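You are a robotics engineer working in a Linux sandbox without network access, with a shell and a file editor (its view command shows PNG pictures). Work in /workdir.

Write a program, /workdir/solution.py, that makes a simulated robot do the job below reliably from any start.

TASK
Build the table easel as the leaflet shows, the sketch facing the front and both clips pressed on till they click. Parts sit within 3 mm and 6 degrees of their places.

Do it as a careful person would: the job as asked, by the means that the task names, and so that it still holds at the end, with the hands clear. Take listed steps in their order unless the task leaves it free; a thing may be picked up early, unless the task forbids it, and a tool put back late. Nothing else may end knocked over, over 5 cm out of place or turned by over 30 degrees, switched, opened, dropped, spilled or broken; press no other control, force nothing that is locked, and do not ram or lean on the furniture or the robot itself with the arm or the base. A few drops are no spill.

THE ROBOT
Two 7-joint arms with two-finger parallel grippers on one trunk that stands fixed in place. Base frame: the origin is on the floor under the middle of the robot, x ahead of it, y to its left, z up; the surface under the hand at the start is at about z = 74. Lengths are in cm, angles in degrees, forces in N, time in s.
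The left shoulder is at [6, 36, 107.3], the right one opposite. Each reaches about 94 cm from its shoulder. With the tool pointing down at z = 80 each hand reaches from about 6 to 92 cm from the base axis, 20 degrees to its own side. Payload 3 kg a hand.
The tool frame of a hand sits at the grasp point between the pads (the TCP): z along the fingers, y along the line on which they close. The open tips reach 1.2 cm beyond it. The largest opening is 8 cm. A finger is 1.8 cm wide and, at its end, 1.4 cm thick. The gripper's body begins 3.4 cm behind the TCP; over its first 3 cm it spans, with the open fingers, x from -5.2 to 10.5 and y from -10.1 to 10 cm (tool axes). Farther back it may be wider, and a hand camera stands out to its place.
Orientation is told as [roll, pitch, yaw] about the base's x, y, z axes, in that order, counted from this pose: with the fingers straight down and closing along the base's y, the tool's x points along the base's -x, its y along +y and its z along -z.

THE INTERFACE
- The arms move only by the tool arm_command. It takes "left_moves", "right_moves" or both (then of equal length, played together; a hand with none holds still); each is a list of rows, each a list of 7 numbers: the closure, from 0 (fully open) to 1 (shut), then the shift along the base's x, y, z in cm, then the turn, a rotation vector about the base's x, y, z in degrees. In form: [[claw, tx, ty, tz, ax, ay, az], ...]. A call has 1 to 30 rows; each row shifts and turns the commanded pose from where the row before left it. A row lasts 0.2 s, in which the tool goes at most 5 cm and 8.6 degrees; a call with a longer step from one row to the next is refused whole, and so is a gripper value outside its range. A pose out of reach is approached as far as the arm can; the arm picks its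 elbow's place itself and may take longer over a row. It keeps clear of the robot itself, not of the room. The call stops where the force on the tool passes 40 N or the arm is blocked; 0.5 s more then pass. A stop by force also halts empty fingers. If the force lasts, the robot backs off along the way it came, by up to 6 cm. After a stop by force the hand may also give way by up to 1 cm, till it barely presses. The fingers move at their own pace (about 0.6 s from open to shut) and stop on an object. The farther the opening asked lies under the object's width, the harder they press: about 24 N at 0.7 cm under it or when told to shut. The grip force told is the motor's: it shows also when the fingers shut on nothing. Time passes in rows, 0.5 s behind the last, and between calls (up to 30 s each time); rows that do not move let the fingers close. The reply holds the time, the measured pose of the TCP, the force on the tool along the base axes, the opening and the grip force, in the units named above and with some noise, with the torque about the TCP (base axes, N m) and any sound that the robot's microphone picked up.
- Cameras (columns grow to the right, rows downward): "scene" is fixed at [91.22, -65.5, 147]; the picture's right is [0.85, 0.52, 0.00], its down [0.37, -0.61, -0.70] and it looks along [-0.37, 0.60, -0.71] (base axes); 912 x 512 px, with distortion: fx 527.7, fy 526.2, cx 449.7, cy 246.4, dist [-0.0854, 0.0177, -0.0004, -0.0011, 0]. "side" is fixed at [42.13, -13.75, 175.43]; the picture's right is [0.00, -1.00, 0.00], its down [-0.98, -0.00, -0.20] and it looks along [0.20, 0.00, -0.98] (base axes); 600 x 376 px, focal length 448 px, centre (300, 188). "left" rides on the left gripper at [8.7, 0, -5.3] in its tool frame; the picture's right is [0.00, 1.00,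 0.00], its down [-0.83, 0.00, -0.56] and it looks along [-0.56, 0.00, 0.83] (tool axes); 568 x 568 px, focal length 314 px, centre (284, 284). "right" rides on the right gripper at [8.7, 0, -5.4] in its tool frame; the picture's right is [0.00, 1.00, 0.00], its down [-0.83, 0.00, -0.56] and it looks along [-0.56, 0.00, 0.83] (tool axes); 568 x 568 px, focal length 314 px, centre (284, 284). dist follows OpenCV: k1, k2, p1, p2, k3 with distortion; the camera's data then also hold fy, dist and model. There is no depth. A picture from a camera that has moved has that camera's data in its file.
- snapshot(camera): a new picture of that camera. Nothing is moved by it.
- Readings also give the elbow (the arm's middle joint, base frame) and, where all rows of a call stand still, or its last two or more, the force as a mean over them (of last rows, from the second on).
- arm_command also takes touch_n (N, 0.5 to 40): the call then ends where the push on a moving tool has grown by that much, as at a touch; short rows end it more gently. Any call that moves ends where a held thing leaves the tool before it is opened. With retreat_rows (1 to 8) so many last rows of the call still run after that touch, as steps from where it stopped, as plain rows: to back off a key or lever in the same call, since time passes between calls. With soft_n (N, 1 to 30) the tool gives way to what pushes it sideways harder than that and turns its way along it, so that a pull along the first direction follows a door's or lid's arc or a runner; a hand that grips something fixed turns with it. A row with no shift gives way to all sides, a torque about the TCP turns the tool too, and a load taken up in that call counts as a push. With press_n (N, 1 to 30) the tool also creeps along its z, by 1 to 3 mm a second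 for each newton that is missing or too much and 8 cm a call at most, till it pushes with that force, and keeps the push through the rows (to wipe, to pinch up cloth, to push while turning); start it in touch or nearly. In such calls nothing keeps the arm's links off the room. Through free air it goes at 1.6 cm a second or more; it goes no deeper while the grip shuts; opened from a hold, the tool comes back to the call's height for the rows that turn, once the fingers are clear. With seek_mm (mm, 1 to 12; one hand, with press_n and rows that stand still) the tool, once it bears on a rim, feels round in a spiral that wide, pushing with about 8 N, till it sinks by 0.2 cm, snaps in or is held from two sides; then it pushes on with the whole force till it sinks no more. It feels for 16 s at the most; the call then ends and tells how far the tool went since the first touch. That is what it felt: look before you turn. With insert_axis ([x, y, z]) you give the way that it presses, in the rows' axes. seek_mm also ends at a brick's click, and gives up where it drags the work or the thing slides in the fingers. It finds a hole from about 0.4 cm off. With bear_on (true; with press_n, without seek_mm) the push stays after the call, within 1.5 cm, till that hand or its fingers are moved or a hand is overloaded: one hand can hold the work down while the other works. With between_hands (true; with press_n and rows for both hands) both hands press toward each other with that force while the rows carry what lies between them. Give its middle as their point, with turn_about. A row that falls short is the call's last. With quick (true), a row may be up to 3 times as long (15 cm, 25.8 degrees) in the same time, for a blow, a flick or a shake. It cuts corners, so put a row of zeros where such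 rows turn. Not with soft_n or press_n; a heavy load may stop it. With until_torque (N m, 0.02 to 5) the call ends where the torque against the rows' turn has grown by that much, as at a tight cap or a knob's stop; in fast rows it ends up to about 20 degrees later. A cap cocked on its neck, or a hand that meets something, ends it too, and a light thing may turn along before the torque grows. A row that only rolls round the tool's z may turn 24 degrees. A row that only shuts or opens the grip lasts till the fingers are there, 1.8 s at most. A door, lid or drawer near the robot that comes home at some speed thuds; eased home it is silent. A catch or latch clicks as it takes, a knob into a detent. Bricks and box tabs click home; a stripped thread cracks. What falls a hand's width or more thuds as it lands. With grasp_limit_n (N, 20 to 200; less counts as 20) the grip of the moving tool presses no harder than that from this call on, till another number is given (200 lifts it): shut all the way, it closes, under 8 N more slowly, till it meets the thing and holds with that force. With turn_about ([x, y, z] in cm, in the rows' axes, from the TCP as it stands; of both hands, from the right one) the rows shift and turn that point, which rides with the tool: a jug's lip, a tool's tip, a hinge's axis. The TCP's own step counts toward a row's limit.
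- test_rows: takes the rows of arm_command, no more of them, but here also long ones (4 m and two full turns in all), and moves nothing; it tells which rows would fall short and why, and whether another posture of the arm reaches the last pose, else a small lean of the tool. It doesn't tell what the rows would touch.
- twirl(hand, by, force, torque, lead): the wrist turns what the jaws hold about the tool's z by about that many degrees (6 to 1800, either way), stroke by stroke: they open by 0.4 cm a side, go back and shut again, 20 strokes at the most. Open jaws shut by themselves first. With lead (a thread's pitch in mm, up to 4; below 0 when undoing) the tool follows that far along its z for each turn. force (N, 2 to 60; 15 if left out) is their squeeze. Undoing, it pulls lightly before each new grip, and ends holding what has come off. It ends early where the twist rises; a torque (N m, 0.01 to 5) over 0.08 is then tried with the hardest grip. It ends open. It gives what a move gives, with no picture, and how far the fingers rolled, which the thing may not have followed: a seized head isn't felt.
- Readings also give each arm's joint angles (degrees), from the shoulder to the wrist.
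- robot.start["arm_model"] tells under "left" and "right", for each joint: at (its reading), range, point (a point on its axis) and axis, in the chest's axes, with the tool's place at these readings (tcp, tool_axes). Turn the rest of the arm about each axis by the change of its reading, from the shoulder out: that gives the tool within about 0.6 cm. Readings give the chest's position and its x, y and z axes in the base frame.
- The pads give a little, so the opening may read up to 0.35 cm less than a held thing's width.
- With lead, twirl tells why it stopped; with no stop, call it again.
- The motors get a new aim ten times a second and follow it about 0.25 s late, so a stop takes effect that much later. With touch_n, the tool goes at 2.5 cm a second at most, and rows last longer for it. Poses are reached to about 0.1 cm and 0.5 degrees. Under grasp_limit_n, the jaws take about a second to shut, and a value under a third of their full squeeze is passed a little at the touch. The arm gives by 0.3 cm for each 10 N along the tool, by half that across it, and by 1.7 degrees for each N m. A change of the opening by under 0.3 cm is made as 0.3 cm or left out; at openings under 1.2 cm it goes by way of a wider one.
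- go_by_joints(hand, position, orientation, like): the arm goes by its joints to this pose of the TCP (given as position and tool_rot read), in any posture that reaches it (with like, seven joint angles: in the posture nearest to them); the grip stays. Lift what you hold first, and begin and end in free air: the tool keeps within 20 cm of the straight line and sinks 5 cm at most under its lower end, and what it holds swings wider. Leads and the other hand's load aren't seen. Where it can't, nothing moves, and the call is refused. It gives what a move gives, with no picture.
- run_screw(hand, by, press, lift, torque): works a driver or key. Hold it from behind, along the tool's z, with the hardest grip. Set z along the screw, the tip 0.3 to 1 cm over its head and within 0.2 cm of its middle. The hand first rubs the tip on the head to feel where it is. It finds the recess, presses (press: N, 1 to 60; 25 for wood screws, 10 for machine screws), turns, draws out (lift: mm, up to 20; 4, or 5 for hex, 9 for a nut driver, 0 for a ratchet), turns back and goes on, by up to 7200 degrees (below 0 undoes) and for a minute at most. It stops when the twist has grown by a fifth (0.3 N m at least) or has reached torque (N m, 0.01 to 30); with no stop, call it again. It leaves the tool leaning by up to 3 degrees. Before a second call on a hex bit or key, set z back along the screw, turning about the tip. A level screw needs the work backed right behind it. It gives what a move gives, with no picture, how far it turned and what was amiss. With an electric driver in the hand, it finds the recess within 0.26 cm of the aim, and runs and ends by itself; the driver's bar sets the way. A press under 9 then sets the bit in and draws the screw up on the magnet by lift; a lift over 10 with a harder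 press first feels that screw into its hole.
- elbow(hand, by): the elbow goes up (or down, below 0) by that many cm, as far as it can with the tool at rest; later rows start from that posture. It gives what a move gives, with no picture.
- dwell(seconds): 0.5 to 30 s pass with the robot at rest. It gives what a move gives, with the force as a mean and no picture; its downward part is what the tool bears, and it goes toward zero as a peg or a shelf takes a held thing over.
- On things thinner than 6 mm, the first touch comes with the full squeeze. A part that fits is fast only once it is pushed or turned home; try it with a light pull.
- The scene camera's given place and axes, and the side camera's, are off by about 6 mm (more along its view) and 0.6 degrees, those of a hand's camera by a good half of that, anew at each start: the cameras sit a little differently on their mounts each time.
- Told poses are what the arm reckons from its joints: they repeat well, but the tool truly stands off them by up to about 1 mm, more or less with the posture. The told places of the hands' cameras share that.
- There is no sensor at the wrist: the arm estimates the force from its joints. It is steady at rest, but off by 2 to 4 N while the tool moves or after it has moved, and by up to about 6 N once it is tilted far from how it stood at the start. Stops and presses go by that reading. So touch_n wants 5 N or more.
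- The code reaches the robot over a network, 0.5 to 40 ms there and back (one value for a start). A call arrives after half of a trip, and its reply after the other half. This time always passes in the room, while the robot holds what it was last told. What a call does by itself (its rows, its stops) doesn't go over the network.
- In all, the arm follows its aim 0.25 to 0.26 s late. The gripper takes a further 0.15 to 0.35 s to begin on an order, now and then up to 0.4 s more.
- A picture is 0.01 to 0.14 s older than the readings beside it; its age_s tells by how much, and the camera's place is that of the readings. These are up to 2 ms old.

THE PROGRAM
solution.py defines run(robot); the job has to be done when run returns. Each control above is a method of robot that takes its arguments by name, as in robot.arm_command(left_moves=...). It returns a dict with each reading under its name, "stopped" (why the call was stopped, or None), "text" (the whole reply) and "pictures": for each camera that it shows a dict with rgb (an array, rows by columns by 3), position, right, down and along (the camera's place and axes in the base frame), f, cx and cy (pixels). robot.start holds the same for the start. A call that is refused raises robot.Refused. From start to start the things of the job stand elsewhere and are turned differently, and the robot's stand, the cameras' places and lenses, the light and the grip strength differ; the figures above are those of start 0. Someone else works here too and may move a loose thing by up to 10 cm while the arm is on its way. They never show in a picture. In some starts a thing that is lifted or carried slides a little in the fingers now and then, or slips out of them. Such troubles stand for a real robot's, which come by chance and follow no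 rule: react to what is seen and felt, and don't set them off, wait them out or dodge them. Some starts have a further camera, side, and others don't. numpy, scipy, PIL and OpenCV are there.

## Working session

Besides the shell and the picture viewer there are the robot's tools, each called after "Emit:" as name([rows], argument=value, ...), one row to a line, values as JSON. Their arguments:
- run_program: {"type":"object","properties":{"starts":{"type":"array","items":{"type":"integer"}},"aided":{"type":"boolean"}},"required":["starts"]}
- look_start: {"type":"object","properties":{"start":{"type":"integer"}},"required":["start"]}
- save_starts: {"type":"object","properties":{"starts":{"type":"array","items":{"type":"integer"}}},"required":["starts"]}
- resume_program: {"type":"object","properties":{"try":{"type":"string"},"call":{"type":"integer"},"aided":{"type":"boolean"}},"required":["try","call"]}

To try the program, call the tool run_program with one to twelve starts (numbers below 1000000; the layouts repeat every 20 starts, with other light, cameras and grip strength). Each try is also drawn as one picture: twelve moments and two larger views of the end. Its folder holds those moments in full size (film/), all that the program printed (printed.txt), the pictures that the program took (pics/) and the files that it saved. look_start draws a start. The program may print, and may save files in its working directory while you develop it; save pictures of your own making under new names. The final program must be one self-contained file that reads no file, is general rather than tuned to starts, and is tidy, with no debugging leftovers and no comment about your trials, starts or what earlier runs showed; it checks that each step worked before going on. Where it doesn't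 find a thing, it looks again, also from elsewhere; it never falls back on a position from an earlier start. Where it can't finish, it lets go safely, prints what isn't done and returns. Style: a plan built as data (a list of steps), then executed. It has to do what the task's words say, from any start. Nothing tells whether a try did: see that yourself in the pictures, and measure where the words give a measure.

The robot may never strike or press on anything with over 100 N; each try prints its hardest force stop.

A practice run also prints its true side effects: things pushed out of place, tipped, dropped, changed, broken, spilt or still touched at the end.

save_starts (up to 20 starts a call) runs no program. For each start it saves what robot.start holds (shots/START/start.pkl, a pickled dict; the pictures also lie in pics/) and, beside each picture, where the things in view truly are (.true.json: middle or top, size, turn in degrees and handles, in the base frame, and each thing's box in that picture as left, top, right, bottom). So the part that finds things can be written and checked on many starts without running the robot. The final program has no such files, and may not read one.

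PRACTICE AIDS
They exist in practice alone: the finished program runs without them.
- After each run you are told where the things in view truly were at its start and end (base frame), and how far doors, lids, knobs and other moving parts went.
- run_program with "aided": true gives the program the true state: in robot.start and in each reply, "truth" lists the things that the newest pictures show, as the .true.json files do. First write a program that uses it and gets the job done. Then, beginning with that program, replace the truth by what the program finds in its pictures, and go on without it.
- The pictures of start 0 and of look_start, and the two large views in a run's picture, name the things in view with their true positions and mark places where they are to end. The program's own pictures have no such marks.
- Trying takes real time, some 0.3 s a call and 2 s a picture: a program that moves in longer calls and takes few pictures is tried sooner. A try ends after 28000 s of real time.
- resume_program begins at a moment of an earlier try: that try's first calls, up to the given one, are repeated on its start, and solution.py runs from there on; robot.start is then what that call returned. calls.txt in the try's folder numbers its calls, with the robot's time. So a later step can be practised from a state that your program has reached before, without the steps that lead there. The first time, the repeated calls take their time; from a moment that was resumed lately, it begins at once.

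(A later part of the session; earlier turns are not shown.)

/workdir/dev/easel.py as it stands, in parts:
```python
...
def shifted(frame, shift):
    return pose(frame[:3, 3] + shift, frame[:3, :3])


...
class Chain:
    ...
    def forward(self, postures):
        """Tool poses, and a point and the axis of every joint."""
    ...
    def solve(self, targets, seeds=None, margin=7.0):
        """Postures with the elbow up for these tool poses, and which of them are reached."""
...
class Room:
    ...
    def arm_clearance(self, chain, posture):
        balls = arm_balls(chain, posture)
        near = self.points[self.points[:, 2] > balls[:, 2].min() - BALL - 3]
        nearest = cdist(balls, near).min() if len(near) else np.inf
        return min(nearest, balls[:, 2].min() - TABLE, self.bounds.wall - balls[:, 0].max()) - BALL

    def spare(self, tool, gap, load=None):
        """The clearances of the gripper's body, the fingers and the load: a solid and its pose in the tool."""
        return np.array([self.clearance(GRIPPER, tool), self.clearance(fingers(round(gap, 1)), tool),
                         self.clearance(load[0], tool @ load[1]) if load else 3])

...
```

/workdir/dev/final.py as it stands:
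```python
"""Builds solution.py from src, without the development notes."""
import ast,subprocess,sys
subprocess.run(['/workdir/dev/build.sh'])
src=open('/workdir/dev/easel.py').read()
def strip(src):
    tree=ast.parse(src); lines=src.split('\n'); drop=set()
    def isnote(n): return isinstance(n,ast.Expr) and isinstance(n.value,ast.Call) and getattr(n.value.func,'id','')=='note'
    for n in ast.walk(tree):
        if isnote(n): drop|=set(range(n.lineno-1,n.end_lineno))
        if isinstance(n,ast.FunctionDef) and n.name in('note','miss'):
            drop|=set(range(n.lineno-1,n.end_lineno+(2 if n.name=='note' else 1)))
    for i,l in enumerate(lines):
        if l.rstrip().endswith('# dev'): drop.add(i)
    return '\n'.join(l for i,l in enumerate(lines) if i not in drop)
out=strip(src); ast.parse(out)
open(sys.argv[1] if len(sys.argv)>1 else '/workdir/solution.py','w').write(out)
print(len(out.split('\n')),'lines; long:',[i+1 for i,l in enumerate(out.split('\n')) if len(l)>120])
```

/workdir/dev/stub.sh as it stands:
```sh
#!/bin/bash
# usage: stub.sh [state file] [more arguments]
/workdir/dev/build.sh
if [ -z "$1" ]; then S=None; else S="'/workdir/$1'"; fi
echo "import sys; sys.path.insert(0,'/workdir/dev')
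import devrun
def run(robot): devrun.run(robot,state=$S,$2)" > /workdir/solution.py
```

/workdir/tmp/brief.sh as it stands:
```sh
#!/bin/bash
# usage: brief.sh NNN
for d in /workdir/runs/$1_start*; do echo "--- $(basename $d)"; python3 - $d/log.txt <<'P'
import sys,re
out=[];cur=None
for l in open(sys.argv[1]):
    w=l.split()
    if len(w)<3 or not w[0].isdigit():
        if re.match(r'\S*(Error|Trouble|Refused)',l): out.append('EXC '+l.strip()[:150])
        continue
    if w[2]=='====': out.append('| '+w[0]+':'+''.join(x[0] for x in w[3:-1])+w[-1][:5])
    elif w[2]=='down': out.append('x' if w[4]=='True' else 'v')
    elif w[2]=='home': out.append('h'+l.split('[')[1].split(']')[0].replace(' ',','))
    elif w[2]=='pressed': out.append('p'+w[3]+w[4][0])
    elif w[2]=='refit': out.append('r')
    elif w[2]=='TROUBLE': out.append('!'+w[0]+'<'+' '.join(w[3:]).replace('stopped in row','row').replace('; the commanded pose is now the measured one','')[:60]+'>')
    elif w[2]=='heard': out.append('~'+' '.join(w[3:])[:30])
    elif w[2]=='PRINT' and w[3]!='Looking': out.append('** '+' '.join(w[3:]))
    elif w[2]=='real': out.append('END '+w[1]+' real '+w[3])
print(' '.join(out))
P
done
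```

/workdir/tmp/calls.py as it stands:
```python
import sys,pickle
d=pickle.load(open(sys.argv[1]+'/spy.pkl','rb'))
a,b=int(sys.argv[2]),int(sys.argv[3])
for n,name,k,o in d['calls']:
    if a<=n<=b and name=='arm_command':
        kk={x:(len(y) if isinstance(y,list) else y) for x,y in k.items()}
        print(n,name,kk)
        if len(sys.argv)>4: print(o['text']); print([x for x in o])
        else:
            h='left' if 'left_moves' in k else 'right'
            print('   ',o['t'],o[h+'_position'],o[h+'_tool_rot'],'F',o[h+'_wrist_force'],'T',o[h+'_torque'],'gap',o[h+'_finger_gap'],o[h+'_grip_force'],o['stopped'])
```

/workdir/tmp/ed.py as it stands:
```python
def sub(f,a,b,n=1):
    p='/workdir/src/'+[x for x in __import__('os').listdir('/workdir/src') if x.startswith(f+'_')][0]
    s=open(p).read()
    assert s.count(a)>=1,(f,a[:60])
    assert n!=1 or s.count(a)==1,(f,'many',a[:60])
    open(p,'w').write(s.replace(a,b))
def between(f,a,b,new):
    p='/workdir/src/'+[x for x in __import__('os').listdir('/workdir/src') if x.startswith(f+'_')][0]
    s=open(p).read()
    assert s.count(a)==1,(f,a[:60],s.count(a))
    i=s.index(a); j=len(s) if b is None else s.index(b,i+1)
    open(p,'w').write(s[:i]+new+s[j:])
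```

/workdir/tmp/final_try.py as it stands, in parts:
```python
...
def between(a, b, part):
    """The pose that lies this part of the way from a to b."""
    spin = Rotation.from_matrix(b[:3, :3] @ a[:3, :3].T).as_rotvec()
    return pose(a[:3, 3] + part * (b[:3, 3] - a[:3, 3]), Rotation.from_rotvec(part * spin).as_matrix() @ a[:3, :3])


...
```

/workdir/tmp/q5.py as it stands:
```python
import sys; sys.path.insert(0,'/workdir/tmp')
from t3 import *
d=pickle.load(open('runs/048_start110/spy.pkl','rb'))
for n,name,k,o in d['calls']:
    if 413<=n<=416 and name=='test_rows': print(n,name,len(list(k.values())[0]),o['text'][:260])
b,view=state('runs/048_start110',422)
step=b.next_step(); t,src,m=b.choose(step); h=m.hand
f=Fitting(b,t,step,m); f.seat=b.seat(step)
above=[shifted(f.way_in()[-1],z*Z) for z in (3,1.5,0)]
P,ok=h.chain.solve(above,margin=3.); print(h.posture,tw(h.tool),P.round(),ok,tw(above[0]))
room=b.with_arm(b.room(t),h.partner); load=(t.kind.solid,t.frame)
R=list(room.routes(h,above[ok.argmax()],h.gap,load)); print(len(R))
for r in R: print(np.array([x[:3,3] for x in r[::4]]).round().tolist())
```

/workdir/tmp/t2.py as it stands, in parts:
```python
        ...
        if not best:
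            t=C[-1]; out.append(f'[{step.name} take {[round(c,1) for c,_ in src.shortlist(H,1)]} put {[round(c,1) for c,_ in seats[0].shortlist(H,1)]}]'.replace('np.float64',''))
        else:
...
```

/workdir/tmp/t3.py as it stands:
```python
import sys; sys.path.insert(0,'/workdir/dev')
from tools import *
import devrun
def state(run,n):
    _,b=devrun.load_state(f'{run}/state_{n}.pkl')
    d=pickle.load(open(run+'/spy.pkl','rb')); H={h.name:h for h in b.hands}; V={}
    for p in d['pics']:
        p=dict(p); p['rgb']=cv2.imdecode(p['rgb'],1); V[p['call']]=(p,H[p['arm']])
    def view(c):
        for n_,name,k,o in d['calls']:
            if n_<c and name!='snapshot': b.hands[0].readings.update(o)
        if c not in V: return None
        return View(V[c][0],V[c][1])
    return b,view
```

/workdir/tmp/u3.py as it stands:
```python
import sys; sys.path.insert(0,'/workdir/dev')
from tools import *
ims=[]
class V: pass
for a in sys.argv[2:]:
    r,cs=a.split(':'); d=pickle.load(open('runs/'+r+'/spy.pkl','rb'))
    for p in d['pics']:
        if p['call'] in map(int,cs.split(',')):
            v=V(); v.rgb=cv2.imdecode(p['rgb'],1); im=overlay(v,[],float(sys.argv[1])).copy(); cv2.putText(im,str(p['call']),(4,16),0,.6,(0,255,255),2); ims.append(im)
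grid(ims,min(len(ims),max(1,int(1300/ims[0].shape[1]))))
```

```bash
cd /workdir; cat >> tmp/q5.py <<'E'
goal=above[ok.argmax()]; chain,start=h.chain,h.tool; gap=h.gap
(last,),(reached,)=chain.solve([goal],margin=2.); print(reached,last.round(),chain.low,chain.high)
at_ends=[room.spare(e,gap,load)-.4 for e in (start,goal)]; print(at_ends,room.arm_clearance(chain,h.posture),room.arm_clearance(chain,last))
for dodge in (0*Y,-10*start[:3,2]):
  for height in (0,*np.arange(min(start[2,3],goal[2,3])+4,130,4)):
    raised=[shifted(e,Z*max(height-e[2,3],0)) for e in (shifted(start,dodge),goal)]
    Q,okk=chain.solve(raised,[h.posture,last],margin=2.)
    corners=[h.posture,*Q,last]
    legs=[np.linspace(a,b_,int(np.abs(b_-a).max()/2)+2)[1:] for a,b_ in zip(corners,corners[1:])]
    out=[]
    for P in legs:
        T=chain.forward(P)[0]; out.append((np.min([room.spare(x,gap,load) for x in T],0).round(1).tolist(),round(min(room.arm_clearance(chain,p) for p in P),1)))
    print(round(height),okk,Q[1].round(),out)
E
python3 tmp/q5.py | sed 's/np.float64//g' | tail -28 | cut -c1-210
```

```text
 [  37.   -3.   -8.  161.   69.   14. -104.]] [ True  True  True] [ 41.302  20.13   90.006  88.03  134.488 -17.267]
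0
True [ 33. -10.  -6. 163.  54.  16. -90.] [-164.  -99. -164.    6. -164.  -33. -209.] [164.  99. 164. 174. 164. 179. 119.]
[array([2.6      , 2.6      , 1.2037187]), array([2.16391214, 2.6       , 2.12742704])] 9.324654936876238 26.870536563993085
0 [ True  True] [ 31. -10.  -4. 163.  55.  16. -91.] [([3.0, 3.0, 1.6], (9.0)), ([-2.5, -0.7, -0.1], (5.0)), ([2.6, 3.0, 2.5], (26.9))]
86 [ True  True] [ 31. -10.  -4. 163.  55.  16. -91.] [([3.0, 3.0, 2.8], (9.9)), ([-1.9, -0.6, -0.0], (14.5)), ([2.6, 3.0, 2.5], (26.9))]
90 [ True  True] [ 31. -10.  -4. 163.  55.  16. -91.] [([3.0, 3.0, 3.0], (10.1)), ([-1.5, -0.6, 0.1], (16.6)), ([2.6, 3.0, 2.5], (26.9))]
94 [ True  True] [ 27. -19.  -3. 165.  40.  22. -78.] [([3.0, 3.0, 3.0], (10.2)), ([0.3, -0.7, 0.1], (16.6)), ([2.6, 2.9, 2.3], (26.9))]
98 [ True  True] [ 27. -26.  -5. 164.  29.  28. -68.] [([3.0, 3.0, 3.0], (10.3)), ([3.0, 2.1, 0.0], (16.9)), ([2.6, 2.6, 1.7], (26.9))]
102 [ True  True] [ 29. -32.  -9. 162.  19.  35. -60.] [([3.0, 3.0, 3.0], (10.3)), ([3.0, 3.0, 2.9], (17.8)), ([2.6, 2.0, 0.9], (26.9))]
106 [ True  True] [ 32. -36. -12. 159.  13.  42. -54.] [([3.0, 3.0, 3.0], (10.2)), ([3.0, 3.0, 3.0], (20.0)), ([2.6, 1.5, -0.0], (26.9))]
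110 [ True  True] [ 30. -39. -11. 155.  12.  48. -52.] [([3.0, 3.0, 3.0], (10.2)), ([3.0, 3.0, 3.0], (22.1)), ([2.6, 1.3, -0.1], (26.9))]
114 [ True  True] [ 30. -41. -10. 150.  11.  55. -50.] [([3.0, 3.0, 3.0], (10.2)), ([3.0, 3.0, 3.0], (25.8)), ([2.6, 1.0, -0.1], (26.9))]
118 [ True  True] [ 29. -41.  -9. 145.  11.  61. -49.] [([3.0, 3.0, 2.9], (10.1)), ([3.0, 3.0, 3.0], (33.8)), ([2.6, 0.7, -0.1], (26.9))]
122 [ True  True] [ 29. -41.  -9. 139.  11.  66. -48.] [([3.0, 3.0, 2.9], (10.1)), ([3.0, 3.0, 3.0], (35.3)), ([2.6, 0.6, -0.1], (26.9))]
126 [ True  True] [ 28. -40.  -8. 133.  11.  72. -47.] [([3.0, 3.0, 2.8], (10.0)), ([3.0, 3.0, 3.0], (35.8)), ([2.6, 0.8, -0.1], (26.9))]
0 [ True  True] [ 31. -10.  -4. 163.  55.  16. -91.] [([3.0, 3.0, 2.7], (9.7)), ([-1.3, -0.7, -0.1], (15.6)), ([2.6, 3.0, 2.5], (26.9))]
86 [ True  True] [ 31. -10.  -4. 163.  55.  16. -91.] [([3.0, 3.0, 2.7], (9.7)), ([-1.3, -0.7, -0.1], (15.6)), ([2.6, 3.0, 2.5], (26.9))]
90 [ True  True] [ 31. -10.  -4. 163.  55.  16. -91.] [([3.0, 3.0, 2.7], (9.7)), ([-1.3, -0.7, -0.1], (15.6)), ([2.6, 3.0, 2.5], (26.9))]
94 [ True  True] [ 27. -19.  -3. 165.  40.  22. -78.] [([3.0, 3.0, 2.9], (9.9)), ([1.0, -0.7, -0.1], (16.0)), ([2.6, 2.9, 2.3], (26.9))]
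98 [ True  True] [ 27. -26.  -5. 164.  29.  28. -68.] [([3.0, 3.0, 3.0], (10.0)), ([3.0, 2.5, -0.1], (17.0)), ([2.6, 2.6, 1.7], (26.9))]
102 [ True  True] [ 29. -32.  -9. 162.  19.  35. -60.] [([3.0, 3.0, 2.9], (10.0)), ([3.0, 3.0, 3.0], (18.0)), ([2.6, 2.0, 0.9], (26.9))]
106 [ True  True] [ 32. -36. -12. 159.  13.  42. -54.] [([3.0, 3.0, 2.9], (10.0)), ([3.0, 3.0, 3.0], (20.0)), ([2.6, 1.5, -0.0], (26.9))]
110 [ True  True] [ 30. -39. -11. 155.  12.  48. -52.] [([3.0, 3.0, 2.9], (10.0)), ([3.0, 3.0, 3.0], (22.8)), ([2.6, 1.3, -0.1], (26.9))]
114 [ True  True] [ 30. -41. -10. 150.  11.  55. -50.] [([3.0, 3.0, 2.8], (10.0)), ([3.0, 3.0, 3.0], (26.5)), ([2.6, 1.0, -0.1], (26.9))]
118 [ True  True] [ 29. -41.  -9. 145.  11.  61. -49.] [([3.0, 3.0, 2.8], (9.9)), ([3.0, 3.0, 3.0], (32.8)), ([2.6, 0.7, -0.1], (26.9))]
122 [ True  True] [ 29. -41.  -9. 139.  11.  66. -48.] [([3.0, 3.0, 2.7], (9.9)), ([3.0, 3.0, 3.0], (34.3)), ([2.6, 0.6, -0.1], (26.9))]
126 [ True  True] [ 28. -40.  -8. 133.  11.  72. -47.] [([3.0, 3.0, 2.6], (9.9)), ([3.0, 3.0, 3.0], (31.6)), ([2.6, 0.8, -0.1], (26.9))]
```

```bash
cd /workdir; cat > tmp/e.py <<'E'
import sys; sys.path.insert(0,'/workdir/tmp')
from ed import *
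between('g','''                raised = [shifted(end, Z * max''','''                postures = np.vstack([np.linspace''','''                up, over = (shifted(end, Z * max(height - end[2, 3], 0)) for end in (shifted(start, dodge), goal))
                bends = [between(start, up, i / 3) for i in (1, 2, 3)] + [between(goal, over, i / 3) for i in (3, 2, 1)]
                corners = [hand.posture, *chain.solve(bends, [hand.posture] * 3 + [last] * 3, margin=2.0)[0], last]
''')
E
python3 tmp/e.py; python3 dev/final.py tmp/final_try.py; python3 tmp/q5.py | sed -n 4,9p | cut -c1-250; dev/stub.sh
```

```text
2469 lines; long: []
4
[[34.0, -12.0, 85.0], [34.0, -12.0, 99.0], [38.0, -7.0, 103.0], [40.0, -1.0, 104.0], [42.0, 4.0, 104.0], [42.0, 10.0, 104.0], [42.0, 15.0, 103.0], [41.0, 20.0, 99.0]]
[[34.0, -9.0, 85.0], [34.0, -0.0, 96.0], [35.0, 6.0, 102.0], [37.0, 8.0, 102.0], [38.0, 10.0, 102.0], [39.0, 12.0, 102.0], [40.0, 15.0, 102.0], [41.0, 18.0, 102.0], [41.0, 20.0, 94.0]]
[[35.0, -12.0, 85.0], [38.0, -13.0, 101.0], [41.0, -8.0, 103.0], [43.0, -2.0, 104.0], [44.0, 4.0, 104.0], [44.0, 9.0, 104.0], [43.0, 15.0, 103.0], [41.0, 20.0, 99.0]]
[[33.0, -10.0, 85.0], [27.0, -4.0, 97.0], [27.0, 0.0, 102.0], [31.0, 4.0, 102.0], [35.0, 7.0, 102.0], [37.0, 11.0, 102.0], [40.0, 16.0, 102.0], [41.0, 20.0, 98.0]]
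True [ 33. -10.  -6. 163.  54.  16. -90.] [-164.  -99. -164.    6. -164.  -33. -209.] [164.  99. 164. 174. 164. 179. 119.]
```

Emit:
run_program(starts=[123,143,116,130,98,99,100,101], aided=true)

```text
start 123: the program ran to its end; ended at 796 s after 607 calls; force stops 1, the hardest at 40 N; side effects: none; picture: runs/049_start123/film.png
truly, at the start (base frame, cm): easel base middle [65.5, 0.0, 75.0], turned -90.0 degrees; easel side middle [74.5, 26.9, 82.1], turned -98.0 degrees; easel side middle [73.4, 19.0, 82.1], turned -98.0 degrees; cross rail middle [50.6, 16.2, 74.4], turned -91.0 degrees; cross rail middle [54.3, 20.9, 74.4], turned 87.0 degrees; pencil ledge middle [61.3, -27.6, 75.1], turned 91.0 degrees; drawing board middle [81.4, -29.4, 82.2], turned -93.0 degrees; stump cup middle [85.9, 1.8, 77.0], turned 13.0 degrees; board clip middle [74.4, -25.1, 77.9], turned -93.0 degrees; board clip middle [74.0, -33.1, 77.9], turned -93.0 degrees; slotted rack middle [69.0, 23.6, 74.9], turned -98.0 degrees; board holder middle [77.4, -29.3, 76.0], turned -93.0 degrees
truly, at the end (base frame, cm): easel base middle [65.5, 0.0, 75.0], turned -90.0 degrees; easel side middle [65.4, 8.5, 82.3], turned -90.0 degrees; easel side middle [65.4, -3.5, 82.3], turned -90.0 degrees; cross rail middle [67.6, 2.5, 88.4], turned -90.0 degrees; cross rail middle [70.3, 2.5, 78.0], turned 90.0 degrees; pencil ledge middle [61.5, 2.5, 78.9], turned -90.0 degrees; drawing board middle [64.8, 2.5, 86.8], turned -90.0 degrees; stump cup middle [68.6, -9.2, 77.8], turned 90.0 degrees; board clip middle [67.2, 8.0, 93.5], turned -90.0 degrees; board clip middle [67.3, -3.0, 93.5], turned -90.0 degrees
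truly, parts that move: brown mailer left inner wall turns from 90 (shut) to 0 (open) degrees: 0 at the start, 0 to 0 on the way, 0 at the end; brown mailer left front ear turns from 90 (shut) to 0 (open) degrees: -0 at the start, -0 to -0 on the way, -0 at the end; brown mailer front wall turns from 90 (shut) to 0 (open) degrees: 0 at the start, 0 to 0 on the way, 0 at the end; brown mailer left wall top turns from 90 (shut) to 0 (open) degrees: 0 at the start, 0 to 0 on the way, 0 at the end; brown mailer left outer wall turns from 90 (shut) to 0 (open) degrees: -0 at the start, -0 to -0 on the way, -0 at the end; brown mailer left back ear turns from 90 (shut) to 0 (open) degrees: 0 at the start, 0 to 0 on the way, 0 at the end; brown mailer left lid wing turns from 90 (shut) to 0 (open) degrees: 0 at the start, 0 to 0 on the way, 0 at the end
The easel is built.

start 143: the program ran to its end; ended at 904 s after 660 calls; force stops 2, the hardest at 40 N; side effects: none; picture: runs/049_start143/film.png
truly, at the start (base frame, cm): easel base middle [65.5, 0.0, 75.0], turned -90.0 degrees; easel side middle [74.5, 26.9, 82.1], turned -98.0 degrees; easel side middle [73.4, 19.0, 82.1], turned -98.0 degrees; cross rail middle [50.6, 16.2, 74.4], turned -91.0 degrees; cross rail middle [54.3, 20.9, 74.4], turned 87.0 degrees; pencil ledge middle [61.3, -27.6, 75.1], turned 91.0 degrees; drawing board middle [81.4, -29.4, 82.2], turned -93.0 degrees; stump cup middle [85.9, 1.8, 77.0], turned 13.0 degrees; board clip middle [74.4, -25.1, 77.9], turned -93.0 degrees; board clip middle [74.0, -33.1, 77.9], turned -93.0 degrees; slotted rack middle [69.0, 23.6, 74.9], turned -98.0 degrees; brown mailer left inner wall middle [59.6, -51.6, 74.1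], turned to 0.0 degrees (shut 90.0, open 0.0); board holder middle [77.4, -29.2, 76.0], turned -93.0 degrees; brown mailer left wall top middle [59.6, -54.5, 74.1], turned to 0.0 degrees (shut 90.0, open 0.0); brown mailer left front ear middle [51.1, -57.9, 74.1], turned to -0.0 degrees (shut 90.0, open 0.0)
truly, at the end (base frame, cm): easel base middle [65.5, 0.0, 75.0], turned -90.0 degrees; easel side middle [65.4, 8.5, 82.3], turned -90.0 degrees; easel side middle [65.4, -3.5, 82.3], turned -90.0 degrees; cross rail middle [67.6, 2.5, 88.4], turned -90.0 degrees; cross rail middle [70.3, 2.6, 78.0], turned 90.0 degrees; pencil ledge middle [61.4, 2.5, 78.9], turned -90.0 degrees; drawing board middle [64.8, 2.5, 86.8], turned -90.0 degrees; stump cup middle [68.6, -9.2, 77.8], turned 90.0 degrees; board clip middle [67.3, 8.0, 93.5], turned -90.0 degrees; board clip middle [67.3, -3.0, 93.5], turned -90.0 degrees
truly, parts that move: brown mailer left inner wall turns from 90 (shut) to 0 (open) degrees: 0 at the start, 0 to 0 on the way, 0 at the end; brown mailer left wall top turns from 90 (shut) to 0 (open) degrees: 0 at the start, 0 to 0 on the way, 0 at the end; brown mailer left front ear turns from 90 (shut) to 0 (open) degrees: -0 at the start, -0 to -0 on the way, -0 at the end; brown mailer front wall turns from 90 (shut) to 0 (open) degrees: 0 at the start, 0 to 0 on the way, 0 at the end; brown mailer left back ear turns from 90 (shut) to 0 (open) degrees: 0 at the start, 0 to 0 on the way, 0 at the end; brown mailer left outer wall turns from 90 (shut) to 0 (open) degrees: -0 at the start, -0 to -0 on the way, -0 at the end; brown mailer left lid wing turns from 90 (shut) to 0 (open) degrees: 0 at the start, 0 to 0 on the way, 0 at the end
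The easel is built.

start 116: the program ran to its end; ended at 566 s after 454 calls; force stops 0; side effects: none; picture: runs/049_start116/film.png
truly, at the start (base frame, cm): easel base middle [56.5, 10.1, 75.0], turned -50.0 degrees; easel side middle [57.5, 38.5, 82.1], turned -90.0 degrees; easel side middle [57.5, 30.5, 82.1], turned -90.0 degrees; cross rail middle [59.7, 43.8, 75.4], turned -178.0 degrees; cross rail middle [35.8, 32.1, 75.4], turned 76.0 degrees; pencil ledge middle [34.9, 9.9, 75.1], turned -82.0 degrees; drawing board middle [65.5, -19.1, 82.2], turned -89.0 degrees; stump cup middle [49.9, -9.0, 77.0], turned -46.0 degrees; board clip middle [58.2, -15.2, 77.9], turned -89.0 degrees; board clip middle [58.4, -23.2, 77.9], turned -89.0 degrees; slotted rack middle [52.5, 34.5, 74.9], turned -90.0 degrees; board holder middle [61.5, -19.2, 76.0], turned -89.0 degrees; easel leaflet middle [86.0, 3.2, 87.3], turned -94.0 degrees; eraser pack middle [62.0, -37.0, 74.9], turned -83.0 degrees
truly, at the end (base frame, cm): easel base middle [56.5, 10.0, 75.0], turned -50.0 degrees; easel side middle [51.0, 16.5, 82.3], turned -50.0 degrees; easel side middle [58.7, 7.3, 82.3], turned -50.0 degrees; cross rail middle [56.5, 13.3, 88.4], turned 130.0 degrees; cross rail middle [58.5, 15.0, 78.0], turned 130.0 degrees; pencil ledge middle [51.8, 9.3, 78.9], turned -50.0 degrees; drawing board middle [54.4, 11.5, 86.8], turned -50.0 degrees; stump cup middle [64.8, 5.0, 77.8], turned 40.0 degrees; board clip middle [52.7, 17.2, 93.5], turned -49.0 degrees; board clip middle [59.8, 8.8, 93.5], turned -50.0 degrees; easel leaflet middle [86.0, 3.2, 87.3], turned -94.0 degrees; board holder middle [61.5, -19.2, 76.0], turned -89.0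 degrees; slotted rack middle [52.5, 34.5, 74.9], turned -90.0 degrees; eraser pack middle [62.0, -37.0, 74.9], turned -83.0 degrees
truly, parts that move: brown mailer left inner wall turns from 90 (shut) to 0 (open) degrees: 0 at the start, 0 to 0 on the way, 0 at the end; brown mailer left wall top turns from 90 (shut) to 0 (open) degrees: 0 at the start, 0 to 0 on the way, 0 at the end; brown mailer left outer wall turns from 90 (shut) to 0 (open) degrees: -0 at the start, -0 to -0 on the way, -0 at the end; brown mailer left lid wing turns from 90 (shut) to 0 (open) degrees: 0 at the start, 0 to 0 on the way, 0 at the end; brown mailer left back ear turns from 90 (shut) to 0 (open) degrees: 0 at the start, 0 to 0 on the way, 0 at the end; brown mailer front wall turns from 90 (shut) to 0 (open) degrees: 0 at the start, 0 to 0 on the way, 0 at the end; brown mailer left front ear turns from 90 (shut) to 0 (open) degrees: -0 at the start, -0 to -0 on the way, -0 at the end
The easel is built.

start 130: the program ran to its end; ended at 708 s after 531 calls; force stops 0; side effects: none; picture: runs/049_start130/film.png
truly, at the start (base frame, cm): easel base middle [49.1, 10.0, 75.0], turned 114.0 degrees; easel side middle [54.2, 38.7, 82.1], turned -90.0 degrees; easel side middle [54.3, 30.7, 82.1], turned -90.0 degrees; cross rail middle [29.2, 22.0, 75.4], turned 71.0 degrees; cross rail middle [39.3, 34.5, 76.2], turned -90.0 degrees; pencil ledge middle [32.5, 2.5, 75.1], turned -92.0 degrees; drawing board middle [47.7, -19.5, 82.2], turned -91.0 degrees; stump cup middle [33.4, -11.1, 77.0], turned 67.0 degrees; board clip middle [40.6, -15.3, 77.9], turned -91.0 degrees; board clip middle [40.4, -23.3, 77.9], turned -91.0 degrees; slotted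 rack middle [49.3, 34.6, 74.9], turned -90.0 degrees; easel leaflet middle [75.4, -1.9, 87.3], turned -83.0 degrees; board holder middle [43.7, -19.4, 76.0], turned -91.0 degrees; eraser pack middle [57.0, -37.0, 74.9], turned -83.0 degrees
truly, at the end (base frame, cm): easel base middle [49.1, 10.0, 75.0], turned 114.0 degrees; easel side middle [47.8, 13.2, 82.3], turned 114.0 degrees; easel side middle [52.6, 2.2, 82.3], turned 114.0 degrees; cross rail middle [45.8, 5.8, 78.0], turned 114.0 degrees; cross rail middle [48.2, 6.8, 88.4], turned -66.0 degrees; pencil ledge middle [53.9, 9.2, 78.9], turned 114.0 degrees; drawing board middle [50.7, 7.9, 86.8], turned 114.0 degrees; stump cup middle [42.7, 17.2, 77.8], turned -155.0 degrees; board clip middle [46.3, 12.0, 93.5], turned -66.0 degrees; board clip middle [50.7, 1.9, 93.5], turned 114.0 degrees; board holder middle [43.7, -19.4, 76.0], turned -91.0 degrees; slotted rack middle [49.3, 34.6, 74.9], turned -90.0 degrees; eraser pack middle [57.0, -37.0, 74.9], turned -83.0 degrees; brown mailer left inner wall middle [39.6, -41.6, 74.1], turned to 0.0 degrees (shut 90.0, open 0.0); brown mailer left wall top middle [39.6, -44.5, 74.1], turned to 0.0 degrees (shut 90.0, open 0.0)
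truly, parts that move: brown mailer left inner wall turns from 90 (shut) to 0 (open) degrees: 0 at the start, 0 to 0 on the way, 0 at the end; brown mailer left wall top turns from 90 (shut) to 0 (open) degrees: 0 at the start, 0 to 0 on the way, 0 at the end; brown mailer left back ear turns from 90 (shut) to 0 (open) degrees: 0 at the start, 0 to 0 on the way, 0 at the end; brown mailer left lid wing turns from 90 (shut) to 0 (open) degrees: 0 at the start, 0 to 0 on the way, 0 at the end; brown mailer front wall turns from 90 (shut) to 0 (open) degrees: 0 at the start, 0 to 0 on the way, 0 at the end; brown mailer left outer wall turns from 90 (shut) to 0 (open) degrees: -0 at the start, -0 to -0 on the way, -0 at the end; brown mailer left front ear turns from 90 (shut) to 0 (open) degrees: -0 at the start, -0 to -0 on the way, -0 at the end; brown mailer back wall turns from 90 (shut) to 0 (open) degrees: -0 at the start, -0 to -0 on the way, -0 at the end
The easel is built.

start 98: the program ran to its end; ended at 555 s after 465 calls; force stops 0; side effects: none; picture: runs/049_start98/film.png
truly, at the start (base frame, cm): easel base middle [59.2, 1.6, 75.0], turned -177.0 degrees; easel side middle [65.9, 28.3, 82.1], turned -84.0 degrees; easel side middle [66.7, 20.3, 82.1], turned -84.0 degrees; cross rail middle [56.4, 23.2, 76.2], turned -84.0 degrees; cross rail middle [42.0, 22.1, 75.4], turned 113.0 degrees; pencil ledge middle [40.7, -2.0, 75.1], turned -100.0 degrees; drawing board middle [69.2, -20.0, 82.2], turned -93.0 degrees; stump cup middle [40.1, -29.5, 77.0], turned -37.0 degrees; board clip middle [62.3, -15.6, 77.9], turned -93.0 degrees; board clip middle [61.8, -23.6, 77.9], turned -93.0 degrees; slotted rack middle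 [61.3, 23.8, 74.9], turned -84.0 degrees; board holder middle [65.2, -19.7, 76.0], turned -93.0 degrees; easel leaflet middle [90.1, 6.2, 87.3], turned -86.0 degrees
truly, at the end (base frame, cm): easel base middle [59.2, 1.6, 75.0], turned -177.0 degrees; easel side middle [67.7, 2.2, 82.3], turned -177.0 degrees; easel side middle [55.7, 1.5, 82.3], turned -177.0 degrees; cross rail middle [61.9, -2.9, 78.0], turned 3.0 degrees; cross rail middle [61.8, -0.4, 88.4], turned -177.0 degrees; pencil ledge middle [61.4, 5.8, 78.9], turned -177.0 degrees; drawing board middle [61.5, 2.4, 86.8], turned -177.0 degrees; stump cup middle [50.1, -1.8, 77.8], turned -177.0 degrees; board clip middle [67.2, 0.3, 93.5], turned -177.0 degrees; board clip middle [56.2, -0.3, 93.5], turned -177.0 degrees; slotted rack middle [61.3, 23.8, 74.9], turned -84.0 degrees; board holder middle [65.1, -19.7, 76.0], turned -93.0 degrees
truly, parts that move: brown mailer left inner wall turns from 90 (shut) to 0 (open) degrees: 0 at the start, 0 to 0 on the way, 0 at the end; brown mailer left front ear turns from 90 (shut) to 0 (open) degrees: -0 at the start, -0 to -0 on the way, -0 at the end; brown mailer left wall top turns from 90 (shut) to 0 (open) degrees: 0 at the start, 0 to 0 on the way, 0 at the end; brown mailer left outer wall turns from 90 (shut) to 0 (open) degrees: -0 at the start, -0 to -0 on the way, -0 at the end; brown mailer front wall turns from 90 (shut) to 0 (open) degrees: 0 at the start, 0 to 0 on the way, 0 at the end; brown mailer left lid wing turns from 90 (shut) to 0 (open) degrees: 0 at the start, 0 to 0 on the way, 0 at the end; brown mailer left back ear turns from 90 (shut) to 0 (open) degrees: 0 at the start, 0 to 0 on the way, 0 at the end
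The easel is built.

start 99: the program ran to its end; ended at 725 s after 540 calls; force stops 0; side effects: none; picture: runs/049_start99/film.png
truly, at the start (base frame, cm): easel base middle [46.7, -0.7, 75.0], turned -91.0 degrees; easel side middle [54.7, 27.2, 82.1], turned -91.0 degrees; easel side middle [54.5, 19.2, 82.1], turned -91.0 degrees; cross rail middle [44.6, 23.3, 76.2], turned -91.0 degrees; cross rail middle [33.2, 8.9, 75.4], turned -74.0 degrees; pencil ledge middle [36.0, -17.6, 75.1], turned -9.0 degrees; drawing board middle [60.1, -31.1, 82.2], turned -107.0 degrees; stump cup middle [29.5, -5.3, 77.0], turned -163.0 degrees; board clip middle [54.4, -25.1, 77.9], turned -107.0 degrees; board clip middle [52.0, -32.7, 77.9], turned -107.0 degrees; easel leaflet middle [78.5, 2.9, 87.3], turned -87.0 degrees; board holder middle [56.3, -29.9, 76.0], turned -107.0 degrees; slotted rack middle [49.6, 23.3, 74.9], turned -91.0 degrees; eraser pack middle [57.0, -47.0, 74.9], turned -83.0 degrees
truly, at the end (base frame, cm): easel base middle [46.7, -0.7, 75.0], turned -91.0 degrees; easel side middle [46.8, 7.8, 82.3], turned -91.0 degrees; easel side middle [46.6, -4.2, 82.3], turned -91.0 degrees; cross rail middle [49.0, 1.7, 88.4], turned -91.0 degrees; cross rail middle [51.5, 1.6, 78.0], turned -91.0 degrees; pencil ledge middle [42.7, 1.9, 78.9], turned -91.0 degrees; drawing board middle [46.1, 1.8, 86.8], turned -91.0 degrees; stump cup middle [49.7, -10.0, 77.8], turned 179.0 degrees; board clip middle [48.6, 7.2, 93.5], turned -91.0 degrees; board clip middle [48.5, -3.8, 93.5], turned -91.0 degrees; slotted rack middle [49.6, 23.3, 74.9], turned -91.0 degrees; board holder middle [56.9, -30.0, 76.0], turned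 -107.0 degrees
truly, parts that move: brown mailer left inner wall turns from 90 (shut) to 0 (open) degrees: 0 at the start, 0 to 0 on the way, 0 at the end; brown mailer left outer wall turns from 90 (shut) to 0 (open) degrees: -0 at the start, -0 to -0 on the way, -0 at the end; brown mailer left wall top turns from 90 (shut) to 0 (open) degrees: 0 at the start, 0 to 0 on the way, 0 at the end; brown mailer left front ear turns from 90 (shut) to 0 (open) degrees: -0 at the start, -0 to -0 on the way, -0 at the end; brown mailer left back ear turns from 90 (shut) to 0 (open) degrees: 0 at the start, 0 to 0 on the way, 0 at the end; brown mailer left lid wing turns from 90 (shut) to 0 (open) degrees: 0 at the start, 0 to 0 on the way, 0 at the end
The easel is built.

start 100: the program ran to its end; ended at 682 s after 544 calls; force stops 0; side effects: none; picture: runs/049_start100/film.png
truly, at the start (base frame, cm): easel base middle [58.1, -7.2, 75.0], turned -90.0 degrees; easel side middle [69.9, 24.7, 82.1], turned -85.0 degrees; easel side middle [70.6, 16.7, 82.1], turned -85.0 degrees; cross rail middle [46.0, 14.6, 75.4], turned -108.0 degrees; cross rail middle [65.1, 7.4, 75.4], turned 6.0 degrees; pencil ledge middle [46.8, -13.2, 75.1], turned 94.0 degrees; drawing board middle [72.6, -37.2, 82.2], turned -98.0 degrees; stump cup middle [53.0, -28.1, 77.0], turned 114.0 degrees; board clip middle [66.1, -32.3, 77.9], turned -98.0 degrees; board clip middle [64.9, -40.2, 77.9], turned -98.0 degrees; slotted rack middle [65.3, 20.2, 74.9], turned -85.0 degrees; board holder middle [68.7, -36.7, 76.0], turned -98.0 degrees; brown mailer left inner wall middle [54.6, -56.6, 74.1], turned to 0.0 degrees (shut 90.0, open 0.0); easel leaflet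 middle [91.3, -15.1, 87.3], turned -93.0 degrees; brown mailer left wall top middle [54.6, -59.5, 74.1], turned to 0.0 degrees (shut 90.0, open 0.0); eraser pack middle [72.0, -52.0, 74.9], turned -83.0 degrees
truly, at the end (base frame, cm): easel base middle [58.1, -7.2, 75.0], turned -90.0 degrees; easel side middle [58.1, 1.3, 82.3], turned -90.0 degrees; easel side middle [58.0, -10.8, 82.3], turned -90.0 degrees; cross rail middle [62.9, -4.8, 78.0], turned -90.0 degrees; cross rail middle [60.3, -4.8, 88.4], turned 90.0 degrees; pencil ledge middle [54.0, -4.8, 78.9], turned -90.0 degrees; drawing board middle [57.4, -4.7, 86.8], turned -90.0 degrees; stump cup middle [61.1, -16.5, 77.8], turned 90.0 degrees; board clip middle [59.9, 0.7, 93.5], turned -90.0 degrees; board clip middle [59.8, -10.3, 93.5], turned -90.0 degrees
truly, parts that move: brown mailer left inner wall turns from 90 (shut) to 0 (open) degrees: 0 at the start, 0 to 0 on the way, 0 at the end; brown mailer left wall top turns from 90 (shut) to 0 (open) degrees: 0 at the start, 0 to 0 on the way, 0 at the end; brown mailer left front ear turns from 90 (shut) to 0 (open) degrees: -0 at the start, -0 to -0 on the way, -0 at the end; brown mailer left outer wall turns from 90 (shut) to 0 (open) degrees: -0 at the start, -0 to -0 on the way, -0 at the end; brown mailer front wall turns from 90 (shut) to 0 (open) degrees: 0 at the start, 0 to 0 on the way, 0 at the end; brown mailer left back ear turns from 90 (shut) to 0 (open) degrees: 0 at the start, 0 to 0 on the way, 0 at the end; brown mailer left lid wing turns from 90 (shut) to 0 (open) degrees: 0 at the start, 0 to 0 on the way, 0 at the end
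The easel is built.

start 101: the program ran to its end; ended at 572 s after 480 calls; force stops 0; side effects: none; picture: runs/049_start101/film.png
truly, at the start (base frame, cm): easel base middle [56.3, 0.7, 75.0], turned -90.0 degrees; easel side middle [57.5, 28.5, 82.1], turned -90.0 degrees; easel side middle [57.5, 20.5, 82.1], turned -90.0 degrees; cross rail middle [37.1, 21.6, 75.4], turned 85.0 degrees; cross rail middle [69.5, 25.5, 75.4], turned -86.0 degrees; pencil ledge middle [39.9, -0.1, 75.1], turned 124.0 degrees; drawing board middle [67.6, -26.3, 82.2], turned -83.0 degrees; stump cup middle [48.7, -21.2, 77.0], turned -60.0 degrees; board clip middle [60.0, -23.1, 77.9], turned -83.0 degrees; board clip middle [60.9, -31.1, 77.9], turned -83.0 degrees; slotted rack middle [52.5, 24.5, 74.9], turned -90.0 degrees; board holder middle [63.6, -26.7, 76.0], turned -83.0 degrees; eraser pack middle [62.0, -47.0, 74.9], turned -83.0 degrees; brown mailer left inner wall middle [44.6, -51.6, 74.1], turned to 0.0 degrees (shut 90.0, open 0.0); easel leaflet middle [83.1, 1.2, 87.3], turned -93.0 degrees; brown mailer left wall top middle [44.6, -54.5, 74.1], turned to 0.0 degrees (shut 90.0, open 0.0)
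truly, at the end (base frame, cm): easel base middle [56.3, 0.7, 75.0], turned -89.0 degrees; easel side middle [56.1, 9.2, 82.3], turned -89.0 degrees; easel side middle [56.2, -2.9, 82.3], turned -89.0 degrees; cross rail middle [58.4, 3.2, 88.4], turned 90.0 degrees; cross rail middle [61.0, 3.2, 78.0], turned -89.0 degrees; pencil ledge middle [52.2, 3.1, 78.9], turned -89.0 degrees; drawing board middle [55.6, 3.2, 86.8], turned -89.0 degrees; stump cup middle [59.3, -8.5, 77.8], turned -89.0 degrees; board clip middle [57.9, 8.7, 93.5], turned -90.0 degrees; board clip middle [58.0, -2.3, 93.5], turned -89.0 degrees; slotted rack middle [52.5, 24.5, 74.9], turned -90.0 degrees; board holder middle [63.6, -26.7, 76.0], turned -83.0 degrees
truly, parts that move: brown mailer left inner wall turns from 90 (shut) to 0 (open) degrees: 0 at the start, 0 to 0 on the way, 0 at the end; brown mailer left wall top turns from 90 (shut) to 0 (open) degrees: 0 at the start, 0 to 0 on the way, 0 at the end; brown mailer left front ear turns from 90 (shut) to 0 (open) degrees: -0 at the start, -0 to -0 on the way, -0 at the end; brown mailer left outer wall turns from 90 (shut) to 0 (open) degrees: -0 at the start, -0 to -0 on the way, -0 at the end; brown mailer front wall turns from 90 (shut) to 0 (open) degrees: 0 at the start, 0 to 0 on the way, 0 at the end; brown mailer left lid wing turns from 90 (shut) to 0 (open) degrees: 0 at the start, 0 to 0 on the way, 0 at the end; brown mailer left back ear turns from 90 (shut) to 0 (open) degrees: 0 at the start, 0 to 0 on the way, 0 at the end
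The easel is built.
```

```bash
cd /workdir; cp -r src tmp/src_v11; cp tmp/final_try.py tmp/final_049.py; tmp/brief.sh 049 | sed 's/ h[-0-9.,]* / /g; s/~snap //g'; grep -h TRUE runs/049_*/log.txt | python3 -c "
import sys,re,numpy as np
for l in sys.stdin: print(max((round(float(np.linalg.norm(list(map(float,m[1].split())))),2),m[0]) for m in re.findall(r'(\w+) \[([^\]]*)\]',l)),end=' ')"; echo; for s in 123 143; do grep "====\|TROUBLE\|way " runs/049_start$s/log.txt | grep -B2 TROUBLE | cut -c1-220; done
```

```text
--- 049_start100
| 24:rside v | 63:lside v v | 109:lrail v v v v v | 170:trail v v v v v | 228:ledge r | 250:ledge v v | 291:board !304<row 1 (right hand): the held thing left the tool> | 338:board v | 376:lclip v v p18F p30T | 422:rclip v v p18T r | 476:cup v ** The easel is built. END 682s real 1064.43
--- 049_start101
| 24:rside v | 63:lside v | 101:lrail v v v v | 154:trail v v v v v | 215:ledge v v | 259:board v | 298:lclip v v p18T | 352:rclip v x v p18T | 414:cup v ** The easel is built. END 572s real 1004.92
--- 049_start116
| 24:rside v | 63:lside x v | 109:lrail v v v v | 162:trail v v v v | 216:ledge v v v | 265:board v | 304:lclip v v p18T | 359:rclip v v p18T | 410:cup r r v !450<there is no clear way for the right hand> ** The easel is built. END 566s real 938.58
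--- 049_start123
| 24:rside !33<row 10 (left hand): the force on the tool passed its limit a> | 69:rside | 92:rside | 103:rside v | 140:lside v | 178:lrail | 206:lrail v v v v | 247:trail | 277:trail v v v v r | 318:ledge v v | 362:board v | 401:lclip r r v v v p18T | 454:rclip v x x x x x v p18T | 539:cup v ** The easel is built. END 796s real 1263.71
--- 049_start130
| 24:lside v | 64:rside v | 104:lrail v v v v | 157:trail v v v v | 210:ledge | 232:ledge v x v | 281:board v r r !321<the part is not in its seat> | 361:rclip v v p18T | 409:lclip r v v p18T | 464:cup r v ** The easel is built. END 708s real 1118.23
--- 049_start143
| 24:rside !33<row 12 (left hand): the force on the tool passed its limit a> | 69:rside r | 92:rside !101<row 13 (left hand): the force on the tool passed its limit a> | 137:rside !148<the part did not follow the fingers> | 184:rside v | 223:lside v | 261:lrail | 289:lrail v v v v | 330:trail | 359:trail v v v v v | 406:ledge v v v | 456:board r v | 495:lclip v v r v p18T | 548:rclip v v p18T r | 593:cup v ** The easel is built. END 904s real 1370.43
--- 049_start98
| 24:rside v | 62:lside v | 100:lrail v v v v | 153:trail v v v v | 206:ledge v v | 249:board v | 288:lclip v x v p18T | 344:rclip r v v p18T | 398:cup v ** The easel is built. END 555s real 906.34
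--- 049_start99
| 24:rside v | 63:lside v | 101:lrail v v v v | 154:trail r r v v v v | 207:ledge !213<the part is not where it was> | 246:ledge x v v | 300:board r v r | 338:lclip !343<the part is not where it was> | 379:lclip v v p18T | 427:rclip v v p18T | 472:cup v ** The easel is built. END 725s real 1088.37
(0.24, 'bob') (0.18, 'bob') (0.16, 'bob') (0.19, 'bob') (0.2, 'lel') (0.17, 'bob') (0.22, 'bob') (0.17, 'bob') 
24 26s ==== right side
24 26s way right side drag left [0 2.16 1.45] 0 0 [55.68 27.77 74.47] None
33 68s TROUBLE stopped in row 10 (left hand): the force on the tool passed its limit at 40 N (the readings are from after the stop); the commanded pose is now the measured one
24 25s ==== right side
24 25s way right side drag left [0 2.15 1.45] 0 0 [55.7 27.9 74.46] None
33 68s TROUBLE stopped in row 12 (left hand): the force on the tool passed its limit at 40 N (the readings are from after the stop); the commanded pose is now the measured one
--
92 161s ==== right side
92 161s way right side drag left [0 2.15 1.45] 0 0 [55.73 27.87 74.45] None
101 181s TROUBLE stopped in row 13 (left hand): the force on the tool passed its limit at 40 N (the readings are from after the stop); the commanded pose is now the measured one
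137 223s ==== right side
137 223s way right side drag left [0 2.16 1.44] 0 0 [53.4 29.49 74.47] None
148 250s TROUBLE the part did not follow the fingers
```

```bash
cd /workdir; python3 tmp/calls.py runs/049_start123 28 35 | cut -c1-200; python3 tmp/calls.py runs/049_start143 96 102 | cut -c1-200; python3 tmp/calls.py runs/048_start103 24 31 | cut -c1-200; sed -n '/==== right side/,$p' runs/049_start143/log.txt | grep -v "seeking\|measure" | head -24 | cut -c1-170; python3 tmp/u3.py 0.75 049_start123:30,31,32 049_start143:98,99,144,145,148
```

```text
28 arm_command {'left_moves': 11}
    61.3 [54.29, 20.8, 82.66] [0.1, 0.0, -0.3] F [-0.4, -1.6, 0.2] T [0.12, 0.14, -0.09] gap 1.25 0.1 None
30 arm_command {'left_moves': 2}
    62.4 [54.32, 20.85, 80.0] [0.1, 0.1, 0.3] F [-0.2, -0.7, 0.9] T [0.07, 0.33, 0.1] gap 1.25 0.1 None
31 arm_command {'left_moves': 4}
    63.7 [54.32, 20.81, 76.55] [0.1, 0.0, 0.2] F [-0.4, -0.4, 0.2] T [-0.01, 0.25, 0.11] gap 1.25 0.1 None
32 arm_command {'left_moves': 10, 'touch_n': 5}
    65.4 [54.35, 20.85, 76.13] [0.1, 0.0, 0.3] F [-0.8, -0.3, -0.2] T [0.2, 0.24, 0.05] gap 1.25 0.1 stopped in row 6 (left hand): the force on the tool changed by as much as was asked; the commanded 
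33 arm_command {'left_moves': 24, 'press_n': 7, 'insert_axis': 3}
    67.9 [54.26, 23.19, 76.15] [0.0, -0.1, 0.2] F [0.3, -0.8, -0.5] T [0.15, 0.36, 0.14] gap 1.25 0.1 stopped in row 10 (left hand): the force on the tool passed its limit at 40 N (the readings are fr
34 arm_command {'left_moves': 2}
    68.8 [54.27, 23.18, 76.15] [0.0, -0.1, 0.2] F [0.2, -0.8, -0.4] T [0.17, 0.36, 0.13] gap 1.25 0.0 None
35 arm_command {'right_moves': 2}
    69.7 [36.03, -55.95, 112.97] [0.1, 0.0, 0.1] F [0.3, 3.0, -0.8] T [-0.38, 0.08, -0.11] gap 8.02 0.1 None
96 arm_command {'left_moves': 15}
    173.8 [54.33, 20.94, 82.57] [-0.1, 0.0, -0.2] F [-0.6, 1.1, 0.0] T [0.11, 0.0, -0.23] gap 1.23 0.2 None
98 arm_command {'left_moves': 2}
    174.8 [54.36, 21.27, 80.11] [-0.1, 0.1, -0.2] F [-0.6, -0.6, -0.5] T [0.17, -0.09, -0.04] gap 1.23 0.0 None
99 arm_command {'left_moves': 4}
    176.1 [54.31, 21.26, 76.62] [-0.1, 0.0, -0.2] F [0.0, -1.0, 2.0] T [0.32, -0.11, 0.13] gap 1.23 0.0 None
100 arm_command {'left_moves': 11, 'touch_n': 5}
    177.9 [54.34, 21.25, 76.16] [0.2, 0.0, -0.5] F [0.6, -2.1, 3.2] T [0.42, -0.07, -0.05] gap 1.23 0.0 stopped in row 6 (left hand): the force on the tool changed by as much as was asked; the command
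101 arm_command {'left_moves': 23, 'press_n': 7, 'insert_axis': 3}
    180.9 [54.36, 24.49, 76.16] [0.0, 0.0, -0.1] F [-2.3, -0.3, 1.3] T [0.13, -0.43, -0.1] gap 1.23 0.1 stopped in row 13 (left hand): the force on the tool passed its limit at 40 N (the readings are 
102 arm_command {'left_moves': 2}
    181.8 [54.36, 24.52, 76.16] [0.1, -0.1, -0.1] F [-2.0, -0.7, 0.1] T [0.14, -0.44, -0.11] gap 1.23 0.0 None
24 arm_command {'left_moves': 12}
    57.7 [54.2, 20.75, 82.59] [0.0, 0.0, 0.2] F [-0.3, 0.1, 2.7] T [-0.08, -0.06, 0.03] gap 1.21 0.1 None
26 arm_command {'left_moves': 2}
    58.7 [54.18, 20.8, 80.17] [0.0, 0.0, 0.2] F [-0.3, 0.9, 3.8] T [-0.18, 0.0, -0.03] gap 1.21 0.1 None
27 arm_command {'left_moves': 4}
    60.0 [54.26, 20.82, 76.55] [0.0, 0.0, 0.3] F [-0.1, -0.9, 2.9] T [-0.04, 0.18, -0.13] gap 1.21 0.0 None
28 arm_command {'left_moves': 10, 'touch_n': 5}
    61.7 [54.27, 20.81, 76.14] [0.0, 0.0, 0.3] F [0.2, 0.2, 2.3] T [-0.07, 0.15, -0.15] gap 1.21 0.1 stopped in row 6 (left hand): the force on the tool changed by as much as was asked; the commanded 
29 arm_command {'left_moves': 24, 'press_n': 7, 'insert_axis': 3}
    67.0 [54.31, 27.71, 76.12] [-0.1, -0.3, 0.1] F [-0.3, -2.8, 7.1] T [-0.02, -0.05, 0.03] gap 1.19 0.1 None
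30 arm_command {'left_moves': 6}
    68.7 [54.2, 27.8, 82.47] [-0.1, -0.3, 0.1] F [-1.0, -0.4, 1.9] T [0.04, -0.16, -0.18] gap 1.21 0.1 None
24 25s ==== right side
24 25s way right side drag left [0 2.15 1.45] 0 0 [55.7 27.9 74.46] None
29 61s relocate rail 0.95 0.97 257 [0.03 -0.03 -0.02] [0.02 -0.2 0.07]
69 109s reconsider rail 0.92 0.92
69 109s ==== right side
69 109s way right side set down right [0 1.1 4.6] 3.6 23.5 [56 -40.8 74.44] None
75 133s relocate cup 0.92 0.69 227 [0.06 0.05 0] [0.02 -0.03 0.11]
78 136s relocate cup 0.79 0.51 396.5 [-0.03 -0.02 -0.02] [0.09 -0.04 -0.29]
80 139s gripped 3.56 36.3 [-2.1 -0.5 0.9]
86 154s refit cup 0.67 (0.73 391) [-0.06 0.01 0.03] [-0.15 0.68 -0.01]
92 161s relocate cup 0.88 0.86 219.5 [0.02 0.22 -0.03] [0 -0.03 0.12]
92 161s ==== right side
92 161s way right side drag left [0 2.15 1.45] 0 0 [55.73 27.87 74.45] None
97 174s relocate rail 0.95 0.97 255 [0.04 0.29 -0.01] [0.04 -0.15 -0.33]
137 223s reconsider rail 0.24 0.93
137 223s moved [54.49 22.39 74.47] [0 1 0]
137 223s ==== right side
137 223s way right side drag left [0 2.16 1.44] 0 0 [53.4 29.49 74.47] None
142 239s relocate rail 0.95 0.96 255 [0.02 -0.03 -0.02] [0.02 -0.09 0.1]
148 250s relocate rail 0.62 0.08 237 [1.21 0.44 0.01] [0.03 0 -2.65]
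148 250s PRINT Looking again, because the part did not follow the fingers.
148 250s TROUBLE the part did not follow the fingers
184 291s reconsider rail 0.06 0.95
184 291s moved [53.73 25.78 74.43] [0 1 0]
```

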